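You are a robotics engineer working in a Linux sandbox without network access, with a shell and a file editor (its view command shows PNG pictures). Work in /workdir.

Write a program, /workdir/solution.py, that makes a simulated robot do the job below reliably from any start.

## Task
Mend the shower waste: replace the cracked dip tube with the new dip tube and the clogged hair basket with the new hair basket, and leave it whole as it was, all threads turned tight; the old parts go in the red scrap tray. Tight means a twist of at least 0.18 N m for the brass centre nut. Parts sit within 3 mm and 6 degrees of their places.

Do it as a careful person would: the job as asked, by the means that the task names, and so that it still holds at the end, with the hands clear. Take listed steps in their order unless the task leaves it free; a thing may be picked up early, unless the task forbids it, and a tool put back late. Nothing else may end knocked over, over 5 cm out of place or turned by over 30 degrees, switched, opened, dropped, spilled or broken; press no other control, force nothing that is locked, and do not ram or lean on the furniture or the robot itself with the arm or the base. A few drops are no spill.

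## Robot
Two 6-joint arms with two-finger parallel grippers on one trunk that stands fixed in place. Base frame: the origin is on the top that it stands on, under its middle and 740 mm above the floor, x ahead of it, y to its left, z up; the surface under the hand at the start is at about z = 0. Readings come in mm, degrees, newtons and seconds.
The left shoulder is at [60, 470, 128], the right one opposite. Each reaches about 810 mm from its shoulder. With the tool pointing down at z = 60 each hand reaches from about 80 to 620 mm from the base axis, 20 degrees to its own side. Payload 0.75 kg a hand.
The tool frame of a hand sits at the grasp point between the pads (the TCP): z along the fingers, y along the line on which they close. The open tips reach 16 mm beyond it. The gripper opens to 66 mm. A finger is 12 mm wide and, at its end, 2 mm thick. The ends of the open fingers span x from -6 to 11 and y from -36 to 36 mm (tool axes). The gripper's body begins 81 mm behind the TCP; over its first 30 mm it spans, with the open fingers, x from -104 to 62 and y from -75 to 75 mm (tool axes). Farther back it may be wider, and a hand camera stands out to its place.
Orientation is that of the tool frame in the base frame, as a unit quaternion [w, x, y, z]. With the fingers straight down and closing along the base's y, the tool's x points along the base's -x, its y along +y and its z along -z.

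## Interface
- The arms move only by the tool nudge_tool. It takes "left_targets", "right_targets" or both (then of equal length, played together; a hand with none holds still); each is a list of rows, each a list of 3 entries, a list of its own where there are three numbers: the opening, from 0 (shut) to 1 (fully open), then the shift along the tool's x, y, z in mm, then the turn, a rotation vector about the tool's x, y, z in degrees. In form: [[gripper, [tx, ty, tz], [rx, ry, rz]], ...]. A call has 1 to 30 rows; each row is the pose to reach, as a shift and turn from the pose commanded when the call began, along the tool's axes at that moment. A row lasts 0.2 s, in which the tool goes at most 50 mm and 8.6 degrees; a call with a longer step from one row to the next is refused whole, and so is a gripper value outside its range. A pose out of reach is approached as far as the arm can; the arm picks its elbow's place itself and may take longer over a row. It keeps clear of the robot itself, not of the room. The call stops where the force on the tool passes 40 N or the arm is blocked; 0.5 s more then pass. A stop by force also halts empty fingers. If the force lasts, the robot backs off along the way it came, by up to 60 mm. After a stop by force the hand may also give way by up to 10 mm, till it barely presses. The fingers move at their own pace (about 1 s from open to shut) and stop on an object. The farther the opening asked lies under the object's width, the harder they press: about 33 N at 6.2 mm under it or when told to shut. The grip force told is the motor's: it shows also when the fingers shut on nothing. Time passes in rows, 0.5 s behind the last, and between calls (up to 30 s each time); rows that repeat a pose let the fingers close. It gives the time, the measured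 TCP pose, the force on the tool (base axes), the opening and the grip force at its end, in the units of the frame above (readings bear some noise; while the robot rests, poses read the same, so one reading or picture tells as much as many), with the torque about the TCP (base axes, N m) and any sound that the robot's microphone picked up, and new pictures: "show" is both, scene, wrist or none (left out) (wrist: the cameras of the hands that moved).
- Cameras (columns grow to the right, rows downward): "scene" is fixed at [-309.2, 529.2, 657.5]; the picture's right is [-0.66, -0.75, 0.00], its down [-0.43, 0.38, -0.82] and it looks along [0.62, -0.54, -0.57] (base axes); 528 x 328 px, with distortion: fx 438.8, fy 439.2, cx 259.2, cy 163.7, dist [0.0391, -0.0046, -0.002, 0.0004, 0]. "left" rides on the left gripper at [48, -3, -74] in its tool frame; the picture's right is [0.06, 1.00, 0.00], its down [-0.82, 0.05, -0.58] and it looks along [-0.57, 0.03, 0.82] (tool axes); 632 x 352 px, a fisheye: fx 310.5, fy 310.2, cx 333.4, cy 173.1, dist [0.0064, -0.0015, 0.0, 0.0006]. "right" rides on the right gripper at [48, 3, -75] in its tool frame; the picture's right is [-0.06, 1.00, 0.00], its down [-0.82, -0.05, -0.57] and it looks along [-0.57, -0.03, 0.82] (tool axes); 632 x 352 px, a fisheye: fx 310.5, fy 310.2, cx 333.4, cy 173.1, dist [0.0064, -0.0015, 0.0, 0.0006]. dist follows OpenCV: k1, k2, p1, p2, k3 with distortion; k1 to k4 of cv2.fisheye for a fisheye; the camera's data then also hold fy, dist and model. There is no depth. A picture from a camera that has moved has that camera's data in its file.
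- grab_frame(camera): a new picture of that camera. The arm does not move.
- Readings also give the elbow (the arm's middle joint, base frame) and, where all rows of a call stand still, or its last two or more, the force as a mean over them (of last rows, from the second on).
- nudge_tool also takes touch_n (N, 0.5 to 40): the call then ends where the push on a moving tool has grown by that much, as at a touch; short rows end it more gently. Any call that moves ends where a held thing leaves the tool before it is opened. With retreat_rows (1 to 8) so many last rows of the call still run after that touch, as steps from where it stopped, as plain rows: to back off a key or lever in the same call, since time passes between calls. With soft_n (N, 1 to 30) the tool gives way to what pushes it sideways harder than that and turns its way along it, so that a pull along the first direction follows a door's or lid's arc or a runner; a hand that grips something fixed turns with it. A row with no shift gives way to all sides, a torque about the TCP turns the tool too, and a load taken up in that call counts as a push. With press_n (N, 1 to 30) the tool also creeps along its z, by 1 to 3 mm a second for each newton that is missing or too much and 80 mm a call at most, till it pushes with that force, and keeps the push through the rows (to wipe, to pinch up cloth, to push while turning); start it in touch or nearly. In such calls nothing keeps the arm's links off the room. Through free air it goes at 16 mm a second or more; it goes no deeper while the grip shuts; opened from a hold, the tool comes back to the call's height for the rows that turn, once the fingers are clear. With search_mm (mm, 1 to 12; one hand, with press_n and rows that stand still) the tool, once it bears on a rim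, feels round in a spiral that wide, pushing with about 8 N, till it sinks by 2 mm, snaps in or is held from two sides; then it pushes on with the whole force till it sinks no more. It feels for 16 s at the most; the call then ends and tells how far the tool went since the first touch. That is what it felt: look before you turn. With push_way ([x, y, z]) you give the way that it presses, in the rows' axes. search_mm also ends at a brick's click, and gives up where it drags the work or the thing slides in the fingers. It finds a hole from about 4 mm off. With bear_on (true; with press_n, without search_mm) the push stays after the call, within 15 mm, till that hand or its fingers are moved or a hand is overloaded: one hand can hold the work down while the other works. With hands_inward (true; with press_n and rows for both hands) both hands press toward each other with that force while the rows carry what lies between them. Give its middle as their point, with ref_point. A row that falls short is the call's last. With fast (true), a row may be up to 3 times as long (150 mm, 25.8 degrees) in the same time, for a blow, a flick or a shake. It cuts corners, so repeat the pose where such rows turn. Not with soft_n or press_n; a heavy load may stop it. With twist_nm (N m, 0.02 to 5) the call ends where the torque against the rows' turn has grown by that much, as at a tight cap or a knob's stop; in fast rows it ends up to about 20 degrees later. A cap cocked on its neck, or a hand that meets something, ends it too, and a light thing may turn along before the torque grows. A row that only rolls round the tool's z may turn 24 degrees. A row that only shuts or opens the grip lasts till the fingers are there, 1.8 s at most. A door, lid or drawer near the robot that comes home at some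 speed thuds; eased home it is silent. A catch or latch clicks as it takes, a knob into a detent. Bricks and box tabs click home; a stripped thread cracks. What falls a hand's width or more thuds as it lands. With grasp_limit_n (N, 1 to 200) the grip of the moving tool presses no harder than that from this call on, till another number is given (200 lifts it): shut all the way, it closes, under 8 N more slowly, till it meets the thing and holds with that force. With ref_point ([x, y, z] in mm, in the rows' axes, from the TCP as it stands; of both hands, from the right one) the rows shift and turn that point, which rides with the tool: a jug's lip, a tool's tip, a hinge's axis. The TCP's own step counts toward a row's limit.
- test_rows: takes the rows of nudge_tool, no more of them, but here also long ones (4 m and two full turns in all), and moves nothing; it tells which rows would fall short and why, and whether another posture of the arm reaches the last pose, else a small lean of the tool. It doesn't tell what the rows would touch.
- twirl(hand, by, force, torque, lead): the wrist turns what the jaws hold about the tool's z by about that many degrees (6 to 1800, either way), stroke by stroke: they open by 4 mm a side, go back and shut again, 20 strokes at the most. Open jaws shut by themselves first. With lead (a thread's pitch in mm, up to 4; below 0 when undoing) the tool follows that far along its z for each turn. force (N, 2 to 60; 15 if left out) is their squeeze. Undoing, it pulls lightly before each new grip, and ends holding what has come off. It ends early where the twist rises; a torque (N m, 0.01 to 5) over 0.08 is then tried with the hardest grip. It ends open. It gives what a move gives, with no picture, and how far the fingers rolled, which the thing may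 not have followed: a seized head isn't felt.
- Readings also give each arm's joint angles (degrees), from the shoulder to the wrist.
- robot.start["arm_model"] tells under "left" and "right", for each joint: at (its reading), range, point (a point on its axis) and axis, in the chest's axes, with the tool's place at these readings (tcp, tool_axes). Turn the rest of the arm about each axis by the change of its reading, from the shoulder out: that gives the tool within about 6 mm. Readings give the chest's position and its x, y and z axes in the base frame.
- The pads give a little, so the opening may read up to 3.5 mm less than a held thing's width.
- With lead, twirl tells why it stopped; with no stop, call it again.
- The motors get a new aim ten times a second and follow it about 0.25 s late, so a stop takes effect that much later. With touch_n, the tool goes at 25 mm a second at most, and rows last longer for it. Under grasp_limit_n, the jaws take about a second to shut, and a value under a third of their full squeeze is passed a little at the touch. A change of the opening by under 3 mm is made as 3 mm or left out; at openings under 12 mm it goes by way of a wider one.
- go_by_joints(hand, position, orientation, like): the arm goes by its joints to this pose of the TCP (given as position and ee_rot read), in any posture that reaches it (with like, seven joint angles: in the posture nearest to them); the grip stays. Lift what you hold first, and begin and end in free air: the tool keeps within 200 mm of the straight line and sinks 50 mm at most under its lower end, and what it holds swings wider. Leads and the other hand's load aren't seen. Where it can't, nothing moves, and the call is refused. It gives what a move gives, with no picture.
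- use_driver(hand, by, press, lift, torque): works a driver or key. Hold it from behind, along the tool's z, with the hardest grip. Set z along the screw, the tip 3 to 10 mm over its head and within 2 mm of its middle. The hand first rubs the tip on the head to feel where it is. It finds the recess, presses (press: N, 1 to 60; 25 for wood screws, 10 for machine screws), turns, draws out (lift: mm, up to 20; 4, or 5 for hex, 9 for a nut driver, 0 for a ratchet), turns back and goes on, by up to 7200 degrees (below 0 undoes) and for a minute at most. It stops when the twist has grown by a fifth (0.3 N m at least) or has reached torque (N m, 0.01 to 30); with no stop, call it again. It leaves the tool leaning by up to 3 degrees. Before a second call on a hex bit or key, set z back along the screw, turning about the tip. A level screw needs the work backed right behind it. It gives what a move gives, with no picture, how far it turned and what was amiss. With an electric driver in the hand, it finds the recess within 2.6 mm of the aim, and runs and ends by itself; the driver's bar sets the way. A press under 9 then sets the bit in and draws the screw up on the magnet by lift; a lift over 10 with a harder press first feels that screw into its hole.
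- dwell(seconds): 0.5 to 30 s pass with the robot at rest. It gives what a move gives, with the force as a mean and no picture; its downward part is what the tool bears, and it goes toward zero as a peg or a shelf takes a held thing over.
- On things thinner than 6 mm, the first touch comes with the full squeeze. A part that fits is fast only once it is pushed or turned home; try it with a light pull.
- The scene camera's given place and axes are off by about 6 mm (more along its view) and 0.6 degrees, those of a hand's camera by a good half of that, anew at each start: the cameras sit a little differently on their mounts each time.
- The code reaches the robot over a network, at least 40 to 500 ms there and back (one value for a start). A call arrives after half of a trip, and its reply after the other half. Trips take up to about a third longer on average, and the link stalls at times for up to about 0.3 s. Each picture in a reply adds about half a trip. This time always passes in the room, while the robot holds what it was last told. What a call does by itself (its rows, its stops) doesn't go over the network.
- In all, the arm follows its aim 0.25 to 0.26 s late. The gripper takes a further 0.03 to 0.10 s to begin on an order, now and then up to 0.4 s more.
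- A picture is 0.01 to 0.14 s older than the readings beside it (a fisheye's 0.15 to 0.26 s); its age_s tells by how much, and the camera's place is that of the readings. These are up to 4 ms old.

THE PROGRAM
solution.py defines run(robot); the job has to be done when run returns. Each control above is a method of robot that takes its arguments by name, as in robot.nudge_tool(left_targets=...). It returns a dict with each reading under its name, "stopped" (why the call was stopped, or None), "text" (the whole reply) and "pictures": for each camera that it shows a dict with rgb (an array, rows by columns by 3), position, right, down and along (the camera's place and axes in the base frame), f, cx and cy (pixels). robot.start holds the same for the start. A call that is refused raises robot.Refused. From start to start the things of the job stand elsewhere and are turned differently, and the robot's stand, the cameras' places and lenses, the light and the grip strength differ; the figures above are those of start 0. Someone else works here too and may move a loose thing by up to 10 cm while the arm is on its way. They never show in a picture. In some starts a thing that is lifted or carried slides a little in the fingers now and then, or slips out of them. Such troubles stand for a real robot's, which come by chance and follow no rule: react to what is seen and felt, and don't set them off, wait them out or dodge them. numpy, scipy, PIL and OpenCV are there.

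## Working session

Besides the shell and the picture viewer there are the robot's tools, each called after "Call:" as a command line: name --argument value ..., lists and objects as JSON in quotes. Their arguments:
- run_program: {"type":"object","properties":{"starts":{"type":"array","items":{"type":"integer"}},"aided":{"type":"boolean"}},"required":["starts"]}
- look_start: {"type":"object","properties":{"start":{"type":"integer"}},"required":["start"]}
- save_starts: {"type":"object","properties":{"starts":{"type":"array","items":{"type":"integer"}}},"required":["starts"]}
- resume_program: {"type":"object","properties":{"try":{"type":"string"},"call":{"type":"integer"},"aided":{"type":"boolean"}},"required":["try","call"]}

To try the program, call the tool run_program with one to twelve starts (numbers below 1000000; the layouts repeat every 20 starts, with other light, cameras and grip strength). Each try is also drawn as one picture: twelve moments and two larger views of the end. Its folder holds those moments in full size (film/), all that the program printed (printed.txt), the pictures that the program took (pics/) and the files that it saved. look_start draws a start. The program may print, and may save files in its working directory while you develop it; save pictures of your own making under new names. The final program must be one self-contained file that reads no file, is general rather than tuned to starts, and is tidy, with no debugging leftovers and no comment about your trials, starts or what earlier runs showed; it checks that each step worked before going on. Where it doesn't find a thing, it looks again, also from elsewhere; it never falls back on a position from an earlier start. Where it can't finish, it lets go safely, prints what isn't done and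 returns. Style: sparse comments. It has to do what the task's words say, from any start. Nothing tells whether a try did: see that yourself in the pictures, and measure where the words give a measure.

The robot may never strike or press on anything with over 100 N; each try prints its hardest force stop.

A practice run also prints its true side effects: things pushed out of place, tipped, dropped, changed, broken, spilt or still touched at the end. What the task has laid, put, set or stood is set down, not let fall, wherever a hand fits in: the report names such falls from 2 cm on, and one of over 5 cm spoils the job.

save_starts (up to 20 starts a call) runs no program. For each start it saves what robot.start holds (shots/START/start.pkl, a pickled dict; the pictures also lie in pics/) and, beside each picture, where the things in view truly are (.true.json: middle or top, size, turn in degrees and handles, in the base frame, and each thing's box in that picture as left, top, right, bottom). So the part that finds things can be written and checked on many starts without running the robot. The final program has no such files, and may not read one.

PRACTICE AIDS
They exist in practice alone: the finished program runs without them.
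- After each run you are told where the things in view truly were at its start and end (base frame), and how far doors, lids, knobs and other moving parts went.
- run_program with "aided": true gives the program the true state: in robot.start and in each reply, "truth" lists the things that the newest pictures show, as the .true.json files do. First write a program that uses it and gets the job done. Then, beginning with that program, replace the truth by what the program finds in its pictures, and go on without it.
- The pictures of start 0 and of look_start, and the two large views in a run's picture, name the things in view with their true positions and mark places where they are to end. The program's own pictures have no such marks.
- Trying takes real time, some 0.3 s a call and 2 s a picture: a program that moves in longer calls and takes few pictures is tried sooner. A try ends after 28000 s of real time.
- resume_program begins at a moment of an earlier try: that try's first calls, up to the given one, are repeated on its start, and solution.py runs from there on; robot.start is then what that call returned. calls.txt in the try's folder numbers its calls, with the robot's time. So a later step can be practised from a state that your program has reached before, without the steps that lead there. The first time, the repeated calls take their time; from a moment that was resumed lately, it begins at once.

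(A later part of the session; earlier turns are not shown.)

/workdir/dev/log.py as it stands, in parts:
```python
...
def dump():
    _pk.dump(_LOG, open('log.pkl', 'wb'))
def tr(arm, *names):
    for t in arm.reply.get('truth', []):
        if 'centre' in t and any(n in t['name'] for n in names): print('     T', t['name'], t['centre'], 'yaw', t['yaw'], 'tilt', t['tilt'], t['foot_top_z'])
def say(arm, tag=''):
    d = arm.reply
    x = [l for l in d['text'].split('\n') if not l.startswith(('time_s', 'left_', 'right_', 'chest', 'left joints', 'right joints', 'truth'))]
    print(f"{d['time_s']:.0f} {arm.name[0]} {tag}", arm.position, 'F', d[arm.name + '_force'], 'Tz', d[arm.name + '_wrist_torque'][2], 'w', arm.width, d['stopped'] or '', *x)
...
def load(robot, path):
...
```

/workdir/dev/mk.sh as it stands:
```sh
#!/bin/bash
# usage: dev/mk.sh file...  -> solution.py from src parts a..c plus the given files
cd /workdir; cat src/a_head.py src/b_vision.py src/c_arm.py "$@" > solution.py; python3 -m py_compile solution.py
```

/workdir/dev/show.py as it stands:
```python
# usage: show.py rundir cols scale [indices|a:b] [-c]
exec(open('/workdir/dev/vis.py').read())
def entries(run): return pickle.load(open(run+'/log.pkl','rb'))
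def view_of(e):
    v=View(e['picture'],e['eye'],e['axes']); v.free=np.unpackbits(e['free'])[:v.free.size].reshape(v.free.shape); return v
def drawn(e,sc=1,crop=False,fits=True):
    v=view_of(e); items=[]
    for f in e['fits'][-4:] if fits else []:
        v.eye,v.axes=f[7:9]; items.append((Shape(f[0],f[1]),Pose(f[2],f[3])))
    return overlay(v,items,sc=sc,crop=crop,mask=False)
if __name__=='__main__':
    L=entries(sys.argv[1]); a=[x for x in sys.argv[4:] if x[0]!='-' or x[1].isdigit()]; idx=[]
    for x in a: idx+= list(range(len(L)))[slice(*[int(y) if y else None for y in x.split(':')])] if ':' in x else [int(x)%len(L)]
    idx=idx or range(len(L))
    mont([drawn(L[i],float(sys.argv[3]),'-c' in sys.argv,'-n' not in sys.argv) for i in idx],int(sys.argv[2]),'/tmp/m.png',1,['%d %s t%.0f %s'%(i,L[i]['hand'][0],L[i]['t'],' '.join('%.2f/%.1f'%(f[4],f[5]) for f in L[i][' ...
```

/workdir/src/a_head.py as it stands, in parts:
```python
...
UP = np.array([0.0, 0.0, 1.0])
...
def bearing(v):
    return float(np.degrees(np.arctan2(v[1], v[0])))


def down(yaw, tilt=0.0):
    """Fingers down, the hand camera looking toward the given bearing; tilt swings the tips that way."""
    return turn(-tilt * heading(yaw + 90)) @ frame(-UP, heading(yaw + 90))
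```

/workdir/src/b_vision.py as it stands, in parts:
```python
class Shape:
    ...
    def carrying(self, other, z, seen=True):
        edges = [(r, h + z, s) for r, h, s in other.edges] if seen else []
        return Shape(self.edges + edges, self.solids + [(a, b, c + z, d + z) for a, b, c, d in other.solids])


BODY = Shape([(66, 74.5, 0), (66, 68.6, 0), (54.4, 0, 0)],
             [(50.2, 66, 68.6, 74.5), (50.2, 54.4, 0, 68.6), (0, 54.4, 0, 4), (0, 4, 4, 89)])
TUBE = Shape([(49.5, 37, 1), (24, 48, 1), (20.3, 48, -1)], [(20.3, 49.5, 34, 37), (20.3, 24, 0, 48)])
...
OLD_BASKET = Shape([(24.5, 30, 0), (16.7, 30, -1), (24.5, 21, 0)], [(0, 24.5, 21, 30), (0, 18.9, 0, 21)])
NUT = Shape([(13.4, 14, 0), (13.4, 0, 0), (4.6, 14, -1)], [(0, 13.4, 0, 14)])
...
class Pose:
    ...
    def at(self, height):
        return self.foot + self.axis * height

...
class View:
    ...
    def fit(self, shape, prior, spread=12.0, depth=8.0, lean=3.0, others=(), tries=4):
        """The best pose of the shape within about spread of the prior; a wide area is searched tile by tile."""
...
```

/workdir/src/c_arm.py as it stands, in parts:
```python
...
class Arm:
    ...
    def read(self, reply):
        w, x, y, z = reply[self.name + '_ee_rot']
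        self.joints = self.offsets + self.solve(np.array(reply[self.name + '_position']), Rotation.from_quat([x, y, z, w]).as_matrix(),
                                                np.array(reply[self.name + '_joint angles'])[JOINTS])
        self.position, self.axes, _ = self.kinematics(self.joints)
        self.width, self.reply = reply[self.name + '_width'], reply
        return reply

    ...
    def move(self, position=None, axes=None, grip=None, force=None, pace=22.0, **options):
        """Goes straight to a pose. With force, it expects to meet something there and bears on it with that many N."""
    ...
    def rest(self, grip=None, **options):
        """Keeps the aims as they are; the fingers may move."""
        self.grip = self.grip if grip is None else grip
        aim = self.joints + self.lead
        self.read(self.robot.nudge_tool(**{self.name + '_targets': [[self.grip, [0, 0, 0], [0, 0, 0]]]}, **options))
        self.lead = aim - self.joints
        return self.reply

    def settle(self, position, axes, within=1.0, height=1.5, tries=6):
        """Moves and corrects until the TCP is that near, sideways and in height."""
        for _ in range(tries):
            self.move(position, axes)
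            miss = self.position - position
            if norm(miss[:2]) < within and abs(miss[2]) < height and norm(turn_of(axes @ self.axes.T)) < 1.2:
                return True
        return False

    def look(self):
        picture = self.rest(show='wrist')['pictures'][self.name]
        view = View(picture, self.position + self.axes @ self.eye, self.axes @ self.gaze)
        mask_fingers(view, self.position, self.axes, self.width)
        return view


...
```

View /tmp/m.png

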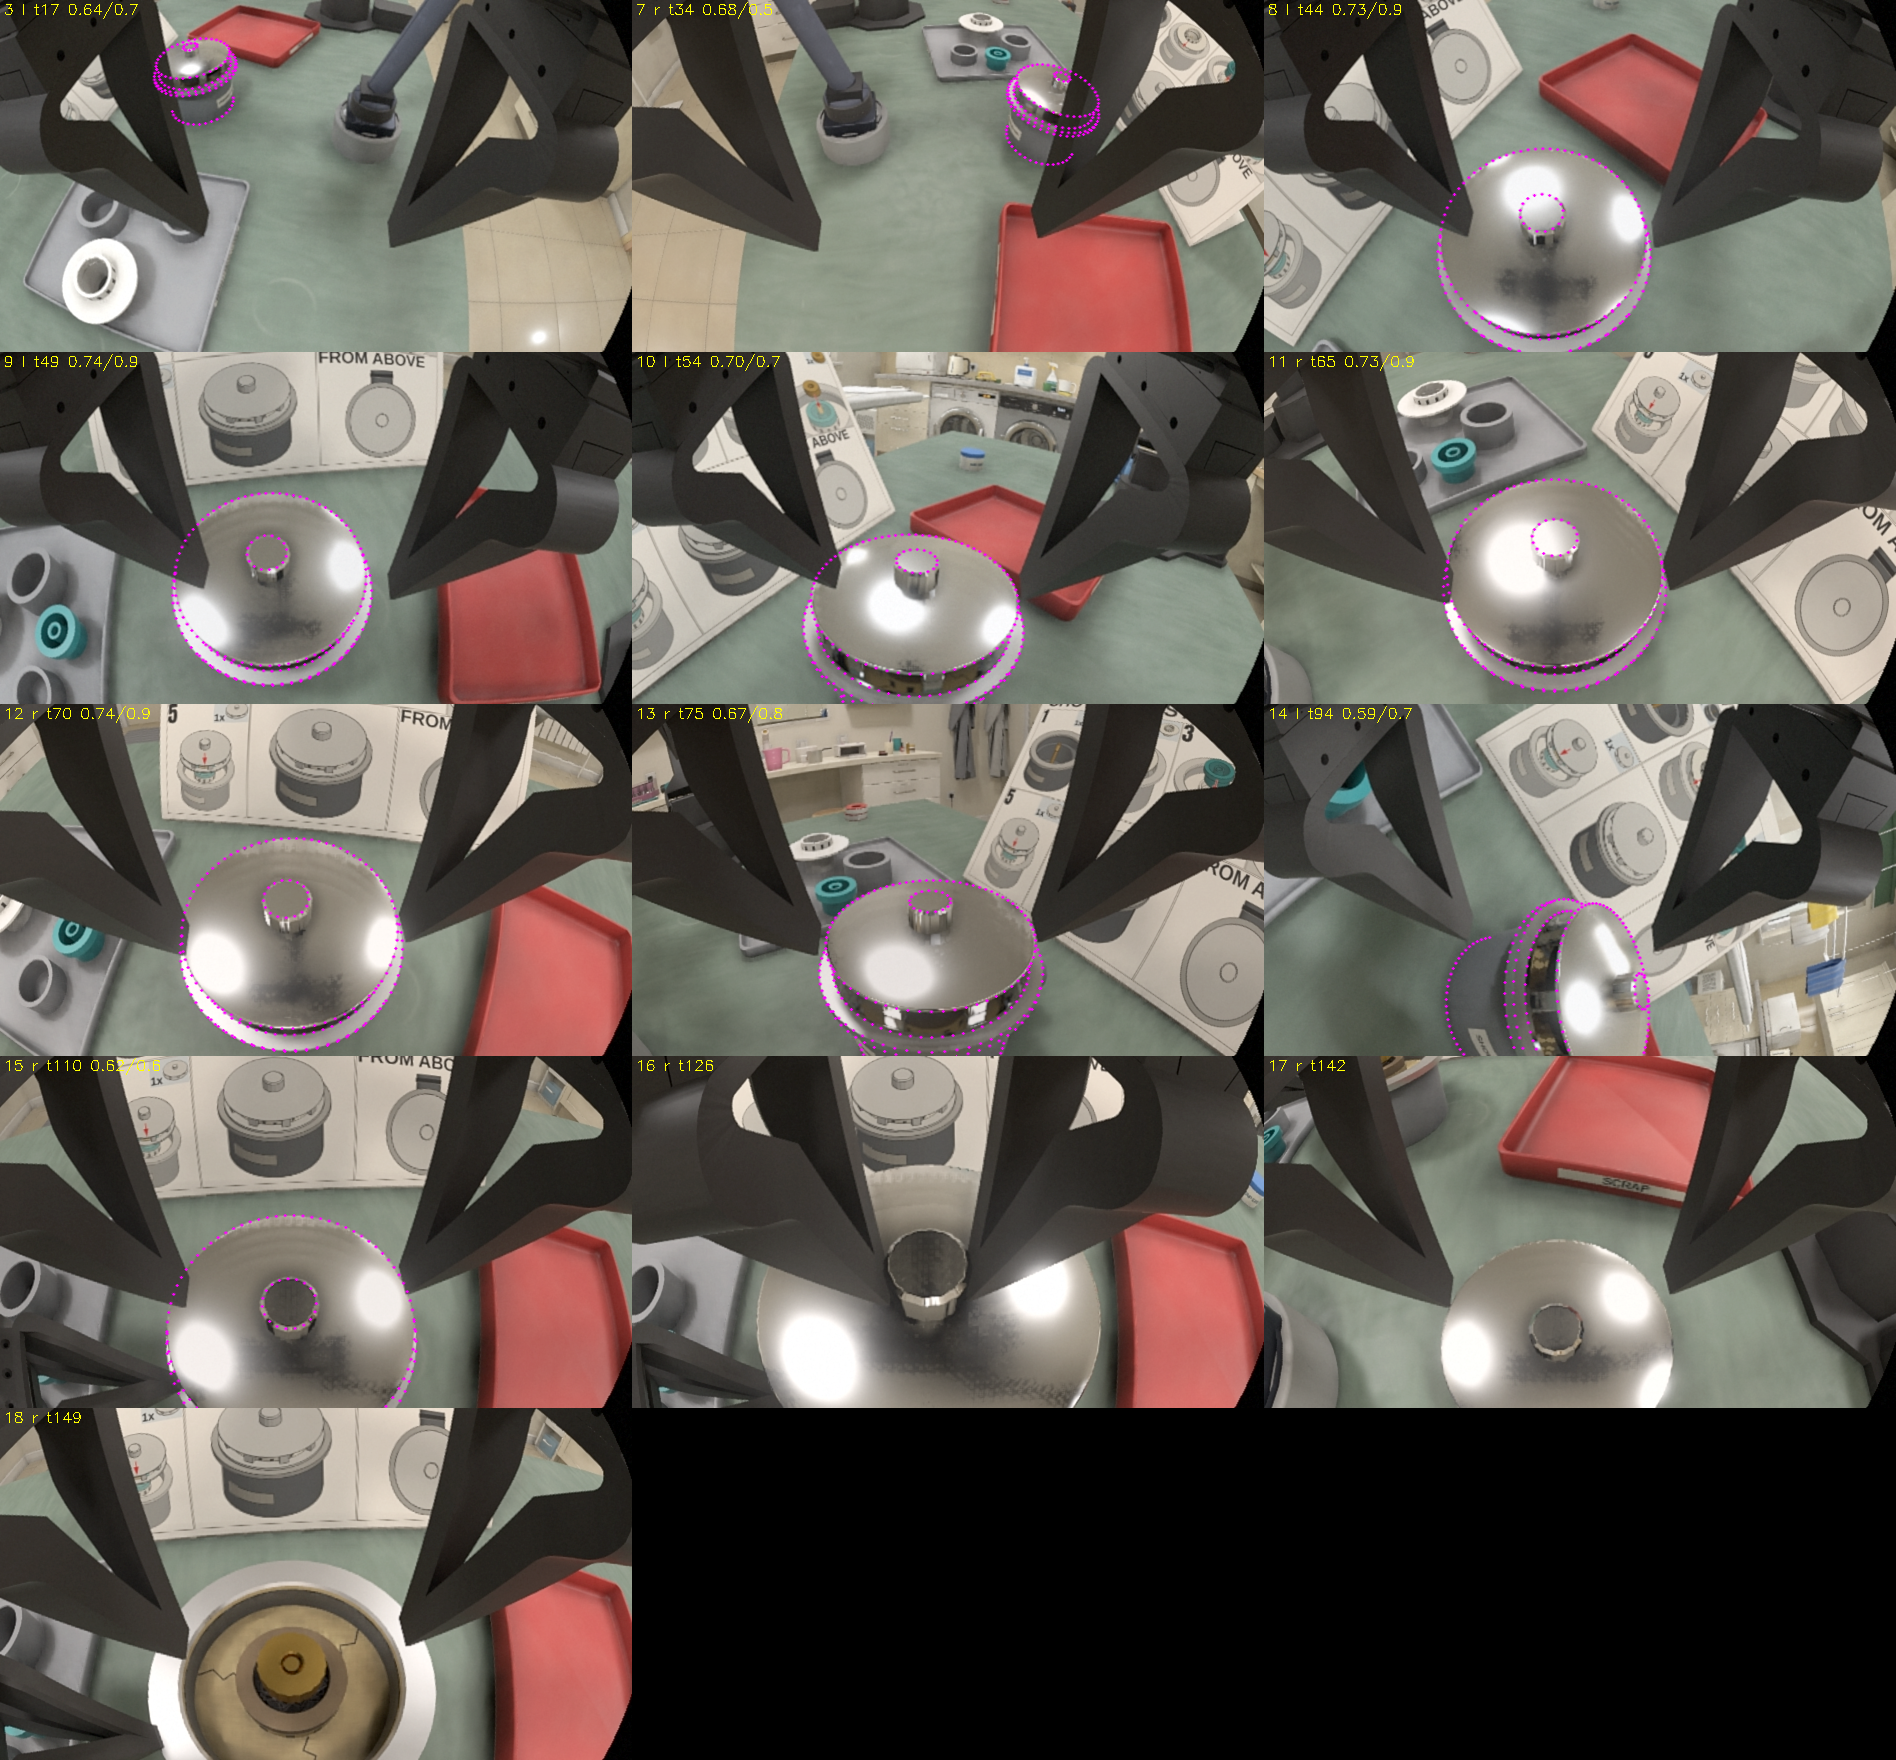

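View /workdir/runs/013_start0/film.png

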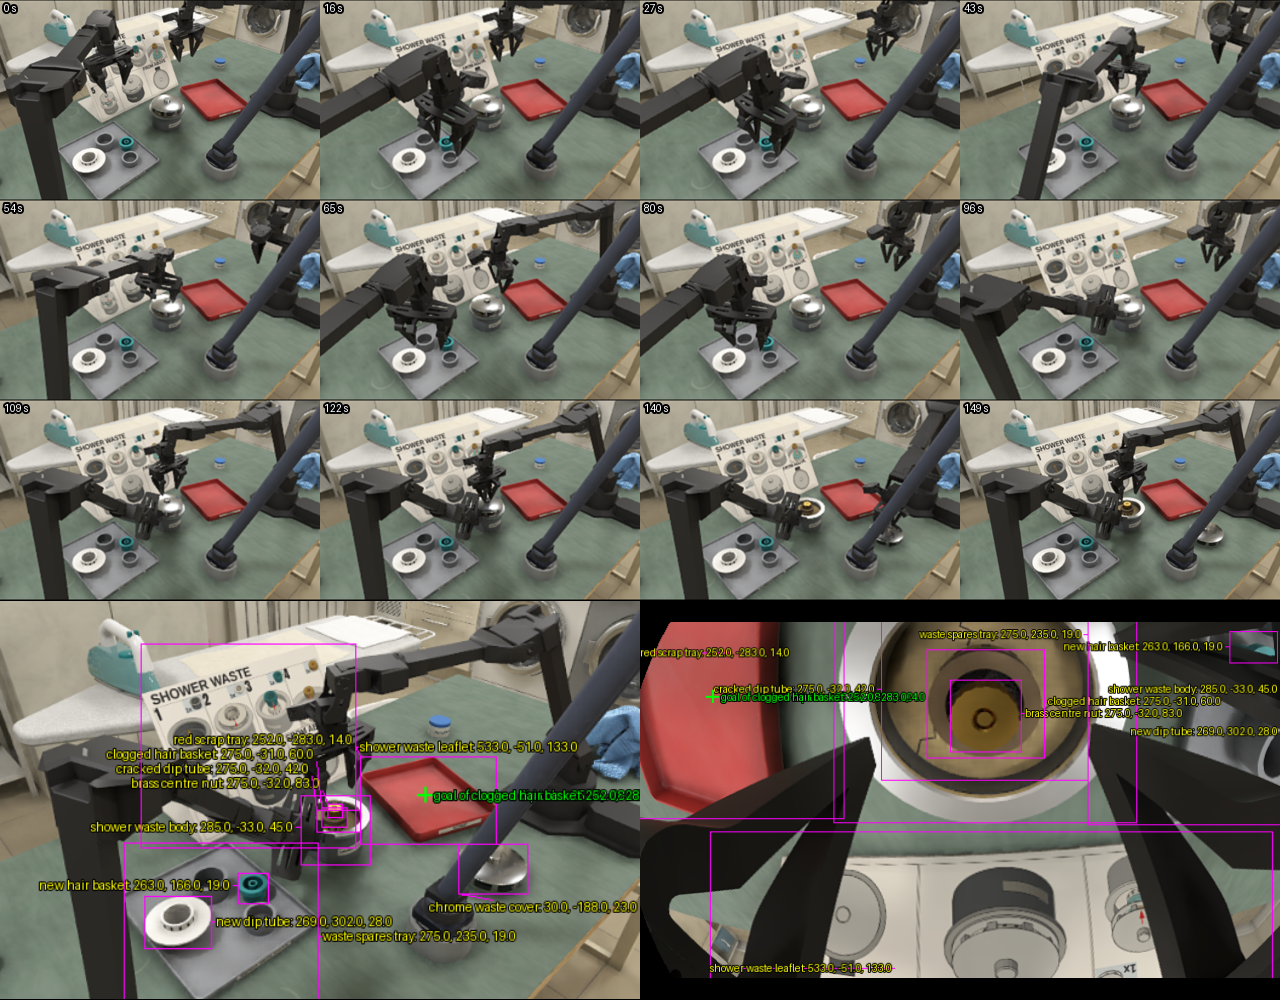

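```bash
cd /workdir; cat > dev/e12.py <<'E'


def run(robot):
    job = load(robot, '/workdir/runs/013_start0/s1.pkl')
    try:
        L, R = job.arms
        FULL = BODY.carrying(TUBE, 18, False).carrying(OLD_BASKET, 45).carrying(NUT, 76)
        axes = down(0)
        R.move(job.waste.at(135) + [-15, 0, 0], axes)
        p = R.look().fit(FULL, job.waste, 10, 6, 1.5); print(p.foot, p.axis * 57, p.score)
        spot = p.at(76 + 18.5)
        R.settle(spot + 20 * UP, axes); R.move(spot, axes, grip=.6); R.settle(spot, axes, .7, 1); say(R, 'at nut'); R.look()
        for k in range(3):
            R.read(robot.twirl(hand='right', by=-200, force=30, lead=-1.25, torque=0.6)); say(R, 'twirl'); print(R.joints, R.position - spot); L.read(R.reply); say(L)
            R.look(); tr(R, 'body', 'nut')
    finally:
        dump()
E
dev/mk.sh src/d_job.py dev/log.py dev/e12.py
```

```text
(no output)
```

Call:
resume_program --try "013_start0" --call 66 --aided true

```text
start 0: the program ran to its end; ended at 237 s after 18 calls; force stops 0; side effects: sw basket old is still touched; picture: runs/014_start0/film.png
truly, at the start (base frame, mm): shower waste body middle [285.0, -32.0, 45.0], turned -95.0 degrees; new dip tube middle [269.0, 302.0, 28.0], turned -171.0 degrees; new hair basket middle [263.0, 166.0, 19.0], turned -88.0 degrees; chrome waste cover middle [275.0, -31.0, 90.0], turned -95.0 degrees; cracked dip tube middle [275.0, -31.0, 42.0], turned -95.0 degrees; red scrap tray top [252.0, -283.0, 4.0], turned -108.0 degrees; waste spares tray middle [275.0, 235.0, 19.0], turned -90.0 degrees; red scrap tray middle [252.0, -283.0, 14.0], turned -108.0 degrees; shower waste leaflet middle [533.0, -51.0, 133.0], turned -90.0 degrees
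truly, at the end (base frame, mm): shower waste body middle [285.0, -35.0, 45.0], turned -94.0 degrees; new dip tube middle [269.0, 302.0, 28.0], turned -171.0 degrees; new hair basket middle [263.0, 166.0, 19.0], turned -88.0 degrees; brass centre nut middle [275.0, -34.0, 85.0], turned 132.0 degrees; chrome waste cover middle [30.0, -188.0, 23.0], turned -96.0 degrees; cracked dip tube middle [275.0, -34.0, 42.0], turned -94.0 degrees; clogged hair basket middle [275.0, -35.0, 60.0], turned -95.0 degrees; red scrap tray top [252.0, -283.0, 4.0], turned -108.0 degrees; waste spares tray middle [275.0, 235.0, 19.0], turned -90.0 degrees; shower waste leaflet middle [533.0, -51.0, 133.0], turned -90.0 degrees; red scrap tray middle [252.0, -283.0, 14.0], turned -108.0 degrees
[282.4 -33.1  -0.2] [ 0.2  0.  57. ] 0.7191685696918562
165 r at nut [282.  -32.5  93.4] F [-1.8, -4.7, -0.3] Tz 0.02 w 40.0 
193 r twirl [283.5 -32.5  95.6] F [1.0, 3.5, 1.2] Tz 0.0 w 60.1  fingers rolled: -200.0 strokes: 4
[ 62.9  29.6  72.7   0.1  78.1 -76.4] [0.8 0.6 1.3]
193 l  [246.7  47.3  60.5] F [0.3, -0.3, -0.5] Tz -0.01 w 0.0  fingers rolled: -200.0 strokes: 4
     T shower waste body [286.0, -33.0, 45.0] yaw -95.0 tilt 0 [0.0, 89.0]
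     T brass centre nut [276.0, -32.0, 84.0] yaw 93.0 tilt 0 [77.0, 91.0]
214 r twirl [283.  -34.8  93.2] F [-2.0, -3.4, -1.2] Tz -0.01 w 39.0  fingers rolled: -200.0 strokes: 2
[ 62.8  29.6  73.3   0.1  78.1 -95.7] [ 0.3 -1.7 -1.1]
214 l  [246.5  47.2  60.6] F [-0.2, 0.7, -0.7] Tz -0.03 w 0.0  fingers rolled: -200.0 strokes: 2
     T shower waste body [285.0, -35.0, 45.0] yaw -94.0 tilt 0 [0.0, 89.0]
     T brass centre nut [275.0, -34.0, 84.0] yaw -67.0 tilt 0 [77.0, 91.0]
235 r twirl [282.9 -34.3  92. ] F [0.6, 2.0, 1.2] Tz 0.04 w 39.0  fingers rolled: -200.0 strokes: 2
[  62.8   29.5   73.7    0.1   77.4 -114.6] [ 0.2 -1.2 -2.4]
235 l  [246.3  47.2  60.6] F [0.4, 0.4, -0.8] Tz -0.04 w 0.0  fingers rolled: -200.0 strokes: 2
     T shower waste body [285.0, -35.0, 45.0] yaw -94.0 tilt 0 [0.0, 89.0]
     T brass centre nut [275.0, -34.0, 85.0] yaw 132.0 tilt 0 [78.0, 92.0]
```

```bash
cd /workdir; python3 dev/show.py runs/014_start0 3 1; cat runs/014_start0/calls.txt | tail -19; ls runs/014_start0/film
```

```text
66 149.1 s nudge_tool
67 150.7 s nudge_tool
68 151.7 s nudge_tool
69 153.8 s nudge_tool
70 155.2 s nudge_tool
71 156.6 s nudge_tool
72 158.1 s nudge_tool
73 159.5 s nudge_tool
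74 160.9 s nudge_tool
75 162.3 s nudge_tool
76 163.7 s nudge_tool
77 165.2 s nudge_tool
78 166.2 s nudge_tool
79 192.8 s twirl
80 194.1 s nudge_tool
81 214.4 s twirl
82 215.4 s nudge_tool
83 235.3 s twirl
84 236.3 s nudge_tool
00_0s.png
01_16s.png
02_33s.png
03_49s.png
04_65s.png
05_80s.png
06_102s.png
07_115s.png
08_140s.png
09_157s.png
10_214s.png
11_237s.png
```

View /tmp/m.png

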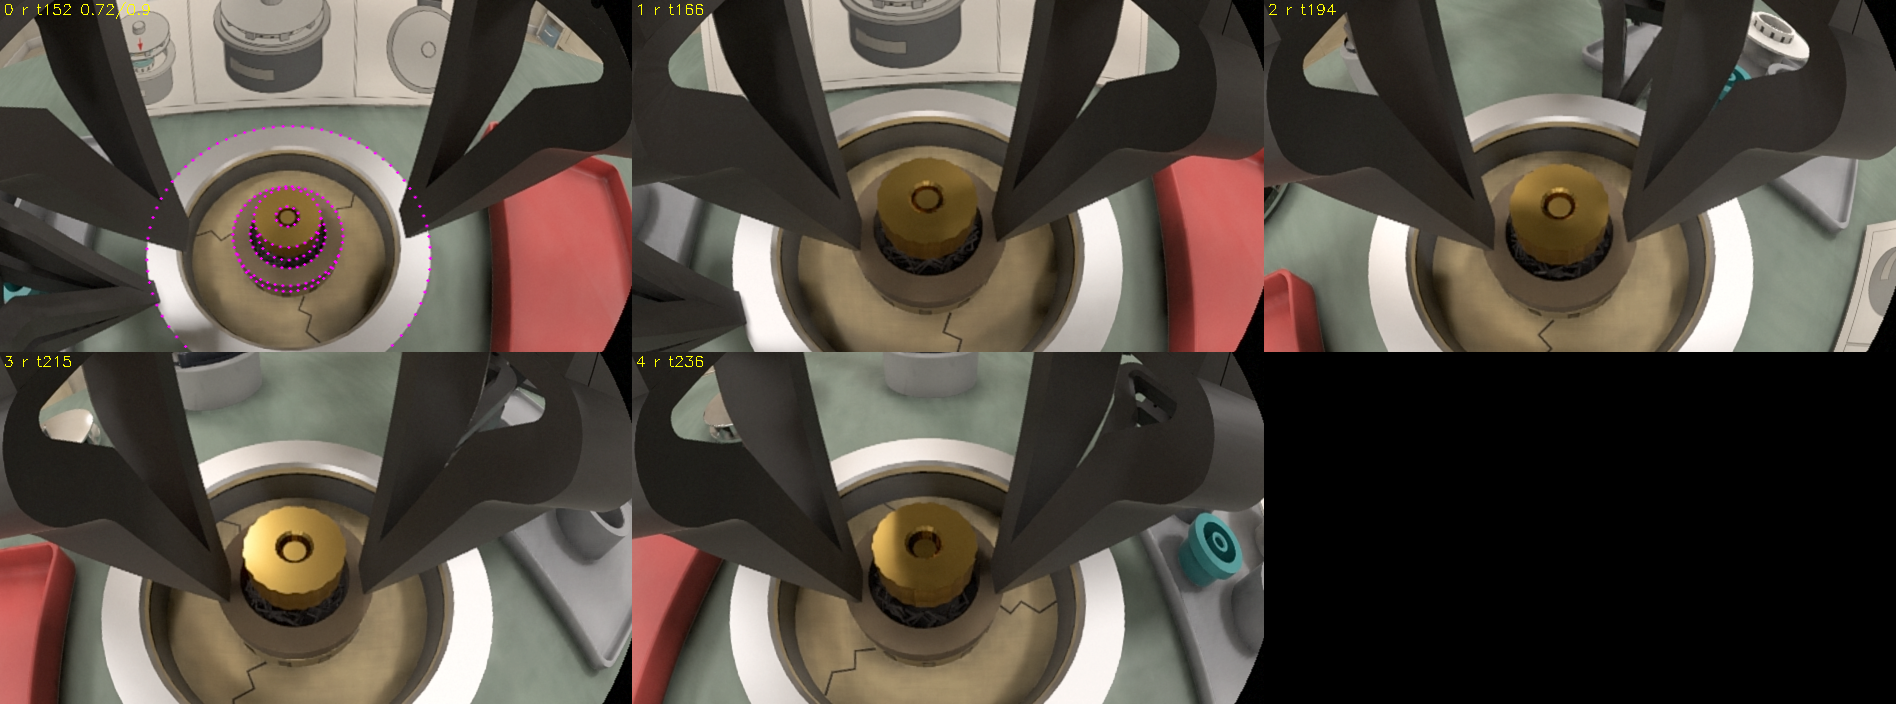

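View /workdir/runs/014_start0/film.png

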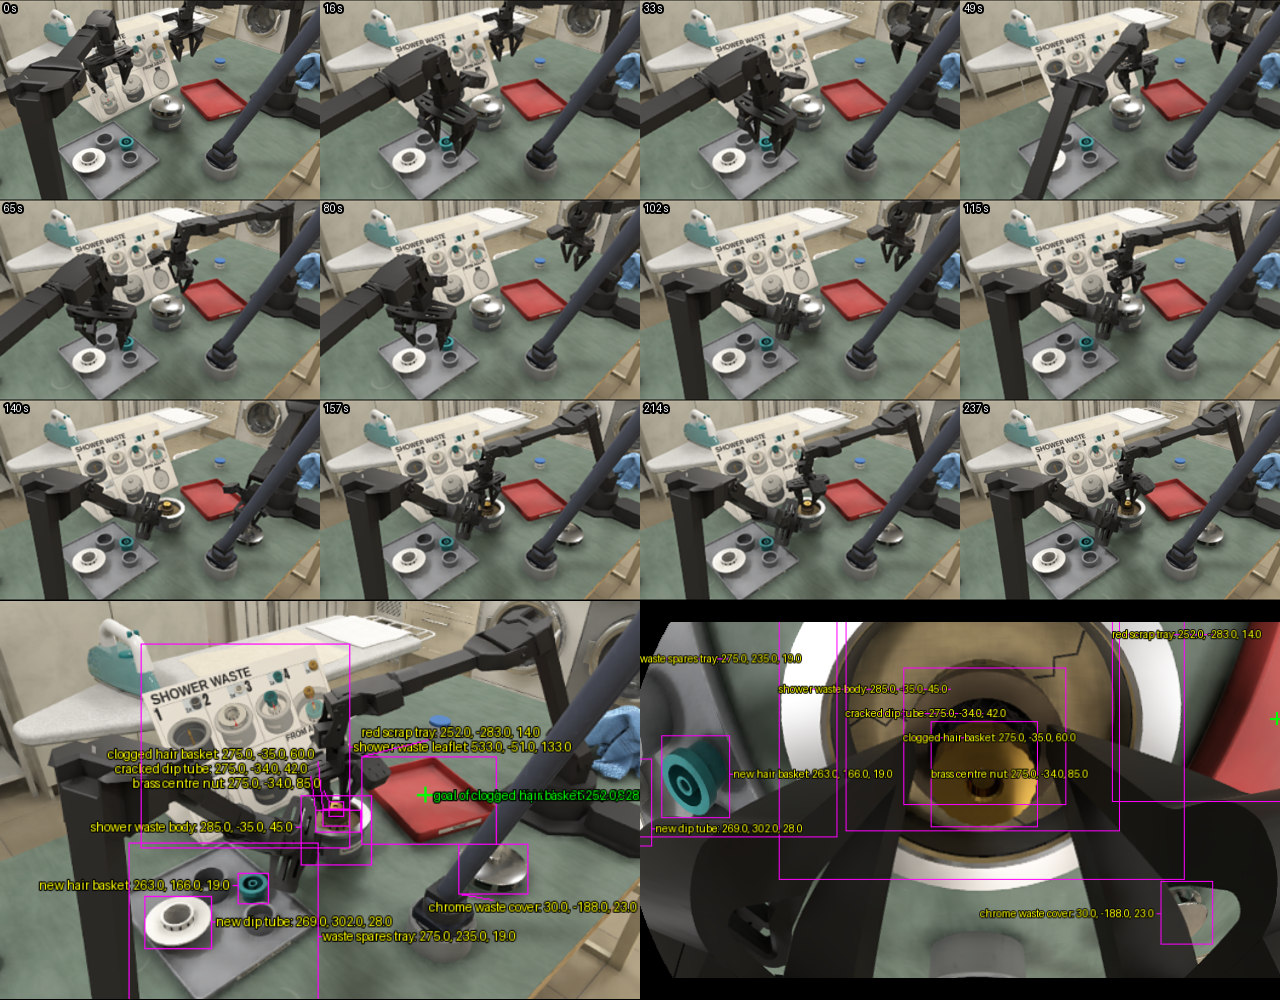

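```bash
cd /workdir; python3 - <<'E'
s=open('src/c_arm.py').read()
s=s.replace('''    def settle(self''','''    def roll(self, degrees, step=15.0, **options):
        """Turns the wrist alone; clockwise from above is positive."""
        count, aim = int(np.ceil(abs(degrees) / step)), self.joints + self.lead
        rows = [[self.grip, [0, 0, 0], [0, 0, degrees * k / count]] for k in range(1, count + 1)]
        self.read(self.robot.nudge_tool(**{self.name + '_targets': rows}, **options))
        self.lead = np.r_[(aim - self.joints)[:5], 0]
        return self.reply

    def settle(self''')
open('src/c_arm.py','w').write(s)
E
cat > dev/e12.py <<'E'


def run(robot):
    job = load(robot, '/workdir/runs/013_start0/s1.pkl')
    try:
        L, R = job.arms
        FULL = BODY.carrying(TUBE, 18, False).carrying(OLD_BASKET, 45).carrying(NUT, 76)
        axes = down(0)
        R.move(job.waste.at(135) + [-15, 0, 0], axes)
        p = R.look().fit(FULL, job.waste, 10, 6, 1.5); print(p.foot, p.axis * 57, p.score)
        spot = p.at(76 + 18.5); axes = down(-120)
        R.settle(spot + 20 * UP, axes); R.move(spot, axes, grip=.55); R.settle(spot, axes, .7, 1); say(R, 'at nut'); R.look()
        R.rest(0.0); say(R, 'shut')
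        for k in range(8):
            R.roll(-3); say(R, 'yaw %.1f' % bearing(-R.axes[:, 0]))
        R.look(); tr(R, 'body', 'nut'); L.read(R.reply); say(L)
        R.roll(-96); say(R); L.read(R.reply); say(L)
        for k in range(14):
            R.rest(.55); R.roll(120, 22); R.look(); tr(R, 'body', 'nut')
            R.rest(0.0); R.roll(-120); say(R)
            if k % 3 == 2:
                R.rest(.55); R.settle(spot + UP * (k + 2) * 0.4, R.axes, 1, 1)
        L.read(R.reply); say(L)
    finally:
        dump()
E
dev/mk.sh src/d_job.py dev/log.py dev/e12.py
```

```text
(no output)
```

Call:
resume_program --try "013_start0" --call 66 --aided true

```text
start 0: the program ran to its end; ended at 331 s after 120 calls; force stops 0; side effects: sw nut is still touched; picture: runs/015_start0/film.png
truly, at the start (base frame, mm): shower waste body middle [285.0, -32.0, 45.0], turned -95.0 degrees; new dip tube middle [269.0, 302.0, 28.0], turned -171.0 degrees; new hair basket middle [263.0, 166.0, 19.0], turned -88.0 degrees; chrome waste cover middle [275.0, -31.0, 90.0], turned -95.0 degrees; cracked dip tube middle [275.0, -31.0, 42.0], turned -95.0 degrees; red scrap tray top [252.0, -283.0, 4.0], turned -108.0 degrees; waste spares tray middle [275.0, 235.0, 19.0], turned -90.0 degrees; red scrap tray middle [252.0, -283.0, 14.0], turned -108.0 degrees; shower waste leaflet middle [533.0, -51.0, 133.0], turned -90.0 degrees
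truly, at the end (base frame, mm): shower waste body middle [286.0, -33.0, 45.0], turned -96.0 degrees; new dip tube middle [269.0, 302.0, 28.0], turned -171.0 degrees; new hair basket middle [263.0, 166.0, 19.0], turned -88.0 degrees; brass centre nut middle [276.0, -32.0, 88.0], turned 18.0 degrees; chrome waste cover middle [30.0, -188.0, 23.0], turned -96.0 degrees; cracked dip tube middle [276.0, -32.0, 42.0], turned -96.0 degrees; clogged hair basket middle [276.0, -32.0, 60.0], turned -96.0 degrees; red scrap tray top [252.0, -283.0, 4.0], turned -108.0 degrees; waste spares tray middle [275.0, 235.0, 19.0], turned -90.0 degrees; shower waste leaflet middle [533.0, -51.0, 133.0], turned -90.0 degrees; red scrap tray middle [252.0, -283.0, 14.0], turned -108.0 degrees
 83.0] yaw 23.0 tilt 0 [76.0, 90.0]
210 r  [284.2 -34.7 100.2] F [-1.3, 3.7, 0.9] Tz -0.04 w 25.2 
     T shower waste body [286.0, -34.0, 45.0] yaw -96.0 tilt 0 [0.0, 89.0]
     T brass centre nut [275.0, -33.0, 84.0] yaw 140.0 tilt 0 [77.0, 91.0]
227 r  [283.2 -34.6  95. ] F [-2.2, -2.8, 0.9] Tz -0.04 w 25.2 
     T shower waste body [286.0, -34.0, 45.0] yaw -96.0 tilt 0 [0.0, 89.0]
     T brass centre nut [276.0, -33.0, 84.0] yaw -101.0 tilt 0 [77.0, 91.0]
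235 r  [284.  -34.4  94.4] F [1.6, 3.7, 3.2] Tz -0.05 w 25.2 
     T shower waste body [286.0, -34.0, 45.0] yaw -96.0 tilt 0 [0.0, 89.0]
     T brass centre nut [275.0, -33.0, 85.0] yaw 20.0 tilt 0 [78.0, 92.0]
243 r  [283.8 -34.5  94.3] F [0.8, 1.4, -0.5] Tz -0.04 w 25.2 
     T shower waste body [286.0, -34.0, 45.0] yaw -96.0 tilt 0 [0.0, 89.0]
     T brass centre nut [275.0, -33.0, 85.0] yaw 140.0 tilt 0 [78.0, 92.0]
259 r  [282.7 -34.5  95.9] F [0.2, 1.6, 2.4] Tz -0.02 w 25.2 
     T shower waste body [286.0, -34.0, 45.0] yaw -96.0 tilt 0 [0.0, 89.0]
     T brass centre nut [275.0, -33.0, 86.0] yaw -101.0 tilt 0 [79.0, 93.0]
267 r  [283.8 -34.6  95.8] F [3.2, 6.1, 1.3] Tz -0.02 w 25.2 
     T shower waste body [286.0, -34.0, 45.0] yaw -96.0 tilt 0 [0.0, 89.0]
     T brass centre nut [275.0, -33.0, 86.0] yaw 19.0 tilt 0 [79.0, 93.0]
275 r  [284.  -34.6  96.2] F [1.8, 3.8, -0.4] Tz 0.0 w 25.2 
     T shower waste body [286.0, -34.0, 45.0] yaw -96.0 tilt 0 [0.0, 89.0]
     T brass centre nut [275.0, -33.0, 86.0] yaw 139.0 tilt 0 [79.0, 93.0]
293 r  [282.6 -34.8  99.2] F [1.2, 1.3, 0.2] Tz -0.09 w 25.2 
     T shower waste body [286.0, -34.0, 45.0] yaw -96.0 tilt 0 [0.0, 89.0]
     T brass centre nut [275.0, -33.0, 87.0] yaw -102.0 tilt 0 [80.0, 94.0]
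301 r  [282.4 -34.7 100. ] F [-1.3, -0.2, 1.2] Tz -0.08 w 25.2 
     T shower waste body [286.0, -34.0, 45.0] yaw -96.0 tilt 0 [0.0, 89.0]
     T brass centre nut [275.0, -33.0, 87.0] yaw 17.0 tilt 0 [80.0, 94.0]
309 r  [282.7 -34.8 101. ] F [1.7, 2.6, 2.6] Tz -0.07 w 25.2 
     T shower waste body [286.0, -34.0, 45.0] yaw -96.0 tilt 0 [0.0, 89.0]
     T brass centre nut [275.0, -33.0, 88.0] yaw 137.0 tilt 0 [81.0, 95.0]
323 r  [282.  -33.9 101. ] F [-1.2, -3.3, -1.4] Tz -0.05 w 25.2 
     T shower waste body [286.0, -34.0, 45.0] yaw -96.0 tilt 0 [0.0, 89.0]
     T brass centre nut [276.0, -33.0, 88.0] yaw -103.0 tilt 0 [81.0, 95.0]
331 r  [282.8 -33.7 101.9] F [0.9, -0.1, 3.3] Tz -0.08 w 25.2 
331 l  [246.4  48.2  57.7] F [0.8, 0.3, 0.0] Tz 0.01 w 0.0
```

```bash
cd /workdir; head -32 runs/015_start0/printed.txt
```

```text
[282.3 -32.9  -0.5] [ 0.2  0.  57. ] 0.7211013527094609
171 r at nut [291.7 -39.2 105.8] F [-0.2, 0.4, 8.9] Tz 0.02 w 36.1  right hand out of reach, approached as far as the arm can: row 1 (row 1: joint 6 at its end (1 is at the shoulder); short by 6.0 mm and 2.0 degrees)
173 r shut [293.7 -39.9 106.4] F [-0.4, -1.4, 6.6] Tz -0.01 w 0.0 
174 r yaw -112.6 [293.8 -39.9 106.4] F [0.2, -0.2, 8.5] Tz -0.03 w 0.0 
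176 r yaw -109.5 [293.8 -39.8 106.4] F [-0.2, -0.1, 8.4] Tz -0.04 w 0.0 
176 r yaw -106.8 [293.8 -39.8 106.4] F [-1.5, -1.8, 7.7] Tz -0.03 w 0.0 
178 r yaw -103.3 [293.8 -39.8 106.4] F [-0.6, -0.6, 8.3] Tz 0.0 w 0.0 
179 r yaw -100.6 [293.8 -39.8 106.4] F [-1.4, -1.7, 7.1] Tz -0.08 w 0.0 
180 r yaw -97.5 [293.7 -39.7 106.4] F [-0.8, -2.1, 7.0] Tz -0.06 w 0.0 
181 r yaw -94.3 [293.7 -39.7 106.4] F [0.0, -0.2, 6.4] Tz -0.06 w 0.0 
182 r yaw -91.5 [293.7 -39.6 106.4] F [-2.9, -5.2, 4.8] Tz -0.05 w 0.0 
     T shower waste body [285.0, -33.0, 45.0] yaw -96.0 tilt 0 [0.0, 89.0]
     T brass centre nut [275.0, -32.0, 83.0] yaw -96.0 tilt 0 [76.0, 90.0]
183 l  [251.6  36.6  85.1] F [0.2, 0.4, 18.4] Tz -0.02 w 0.0 
185 r  [292.7 -38.5 106.5] F [0.7, 1.3, 8.2] Tz -0.05 w 0.0 
185 l  [251.6  36.6  85.1] F [-0.1, 0.3, 17.4] Tz 0.0 w 0.0 
     T shower waste body [286.0, -32.0, 45.0] yaw -95.0 tilt 0 [0.0, 89.0]
     T brass centre nut [275.0, -31.0, 83.0] yaw -95.0 tilt 0 [76.0, 90.0]
194 r  [286.7 -33.1 101.2] F [-0.5, 5.7, -0.2] Tz -0.03 w 25.2 
     T shower waste body [286.0, -33.0, 45.0] yaw -95.0 tilt 0 [0.0, 89.0]
     T brass centre nut [275.0, -32.0, 83.0] yaw -37.0 tilt 0 [76.0, 90.0]
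202 r  [286.  -34.6 100.8] F [-2.4, 1.7, 0.0] Tz -0.08 w 25.2 
     T shower waste body [286.0, -34.0, 45.0] yaw -96.0 tilt 0 [0.0, 89.0]
     T brass centre nut [275.0, -33.0, 83.0] yaw 23.0 tilt 0 [76.0, 90.0]
210 r  [284.2 -34.7 100.2] F [-1.3, 3.7, 0.9] Tz -0.04 w 25.2 
     T shower waste body [286.0, -34.0, 45.0] yaw -96.0 tilt 0 [0.0, 89.0]
     T brass centre nut [275.0, -33.0, 84.0] yaw 140.0 tilt 0 [77.0, 91.0]
227 r  [283.2 -34.6  95. ] F [-2.2, -2.8, 0.9] Tz -0.04 w 25.2 
     T shower waste body [286.0, -34.0, 45.0] yaw -96.0 tilt 0 [0.0, 89.0]
     T brass centre nut [276.0, -33.0, 84.0] yaw -101.0 tilt 0 [77.0, 91.0]
235 r  [284.  -34.4  94.4] F [1.6, 3.7, 3.2] Tz -0.05 w 25.2 
     T shower waste body [286.0, -34.0, 45.0] yaw -96.0 tilt 0 [0.0, 89.0]
```

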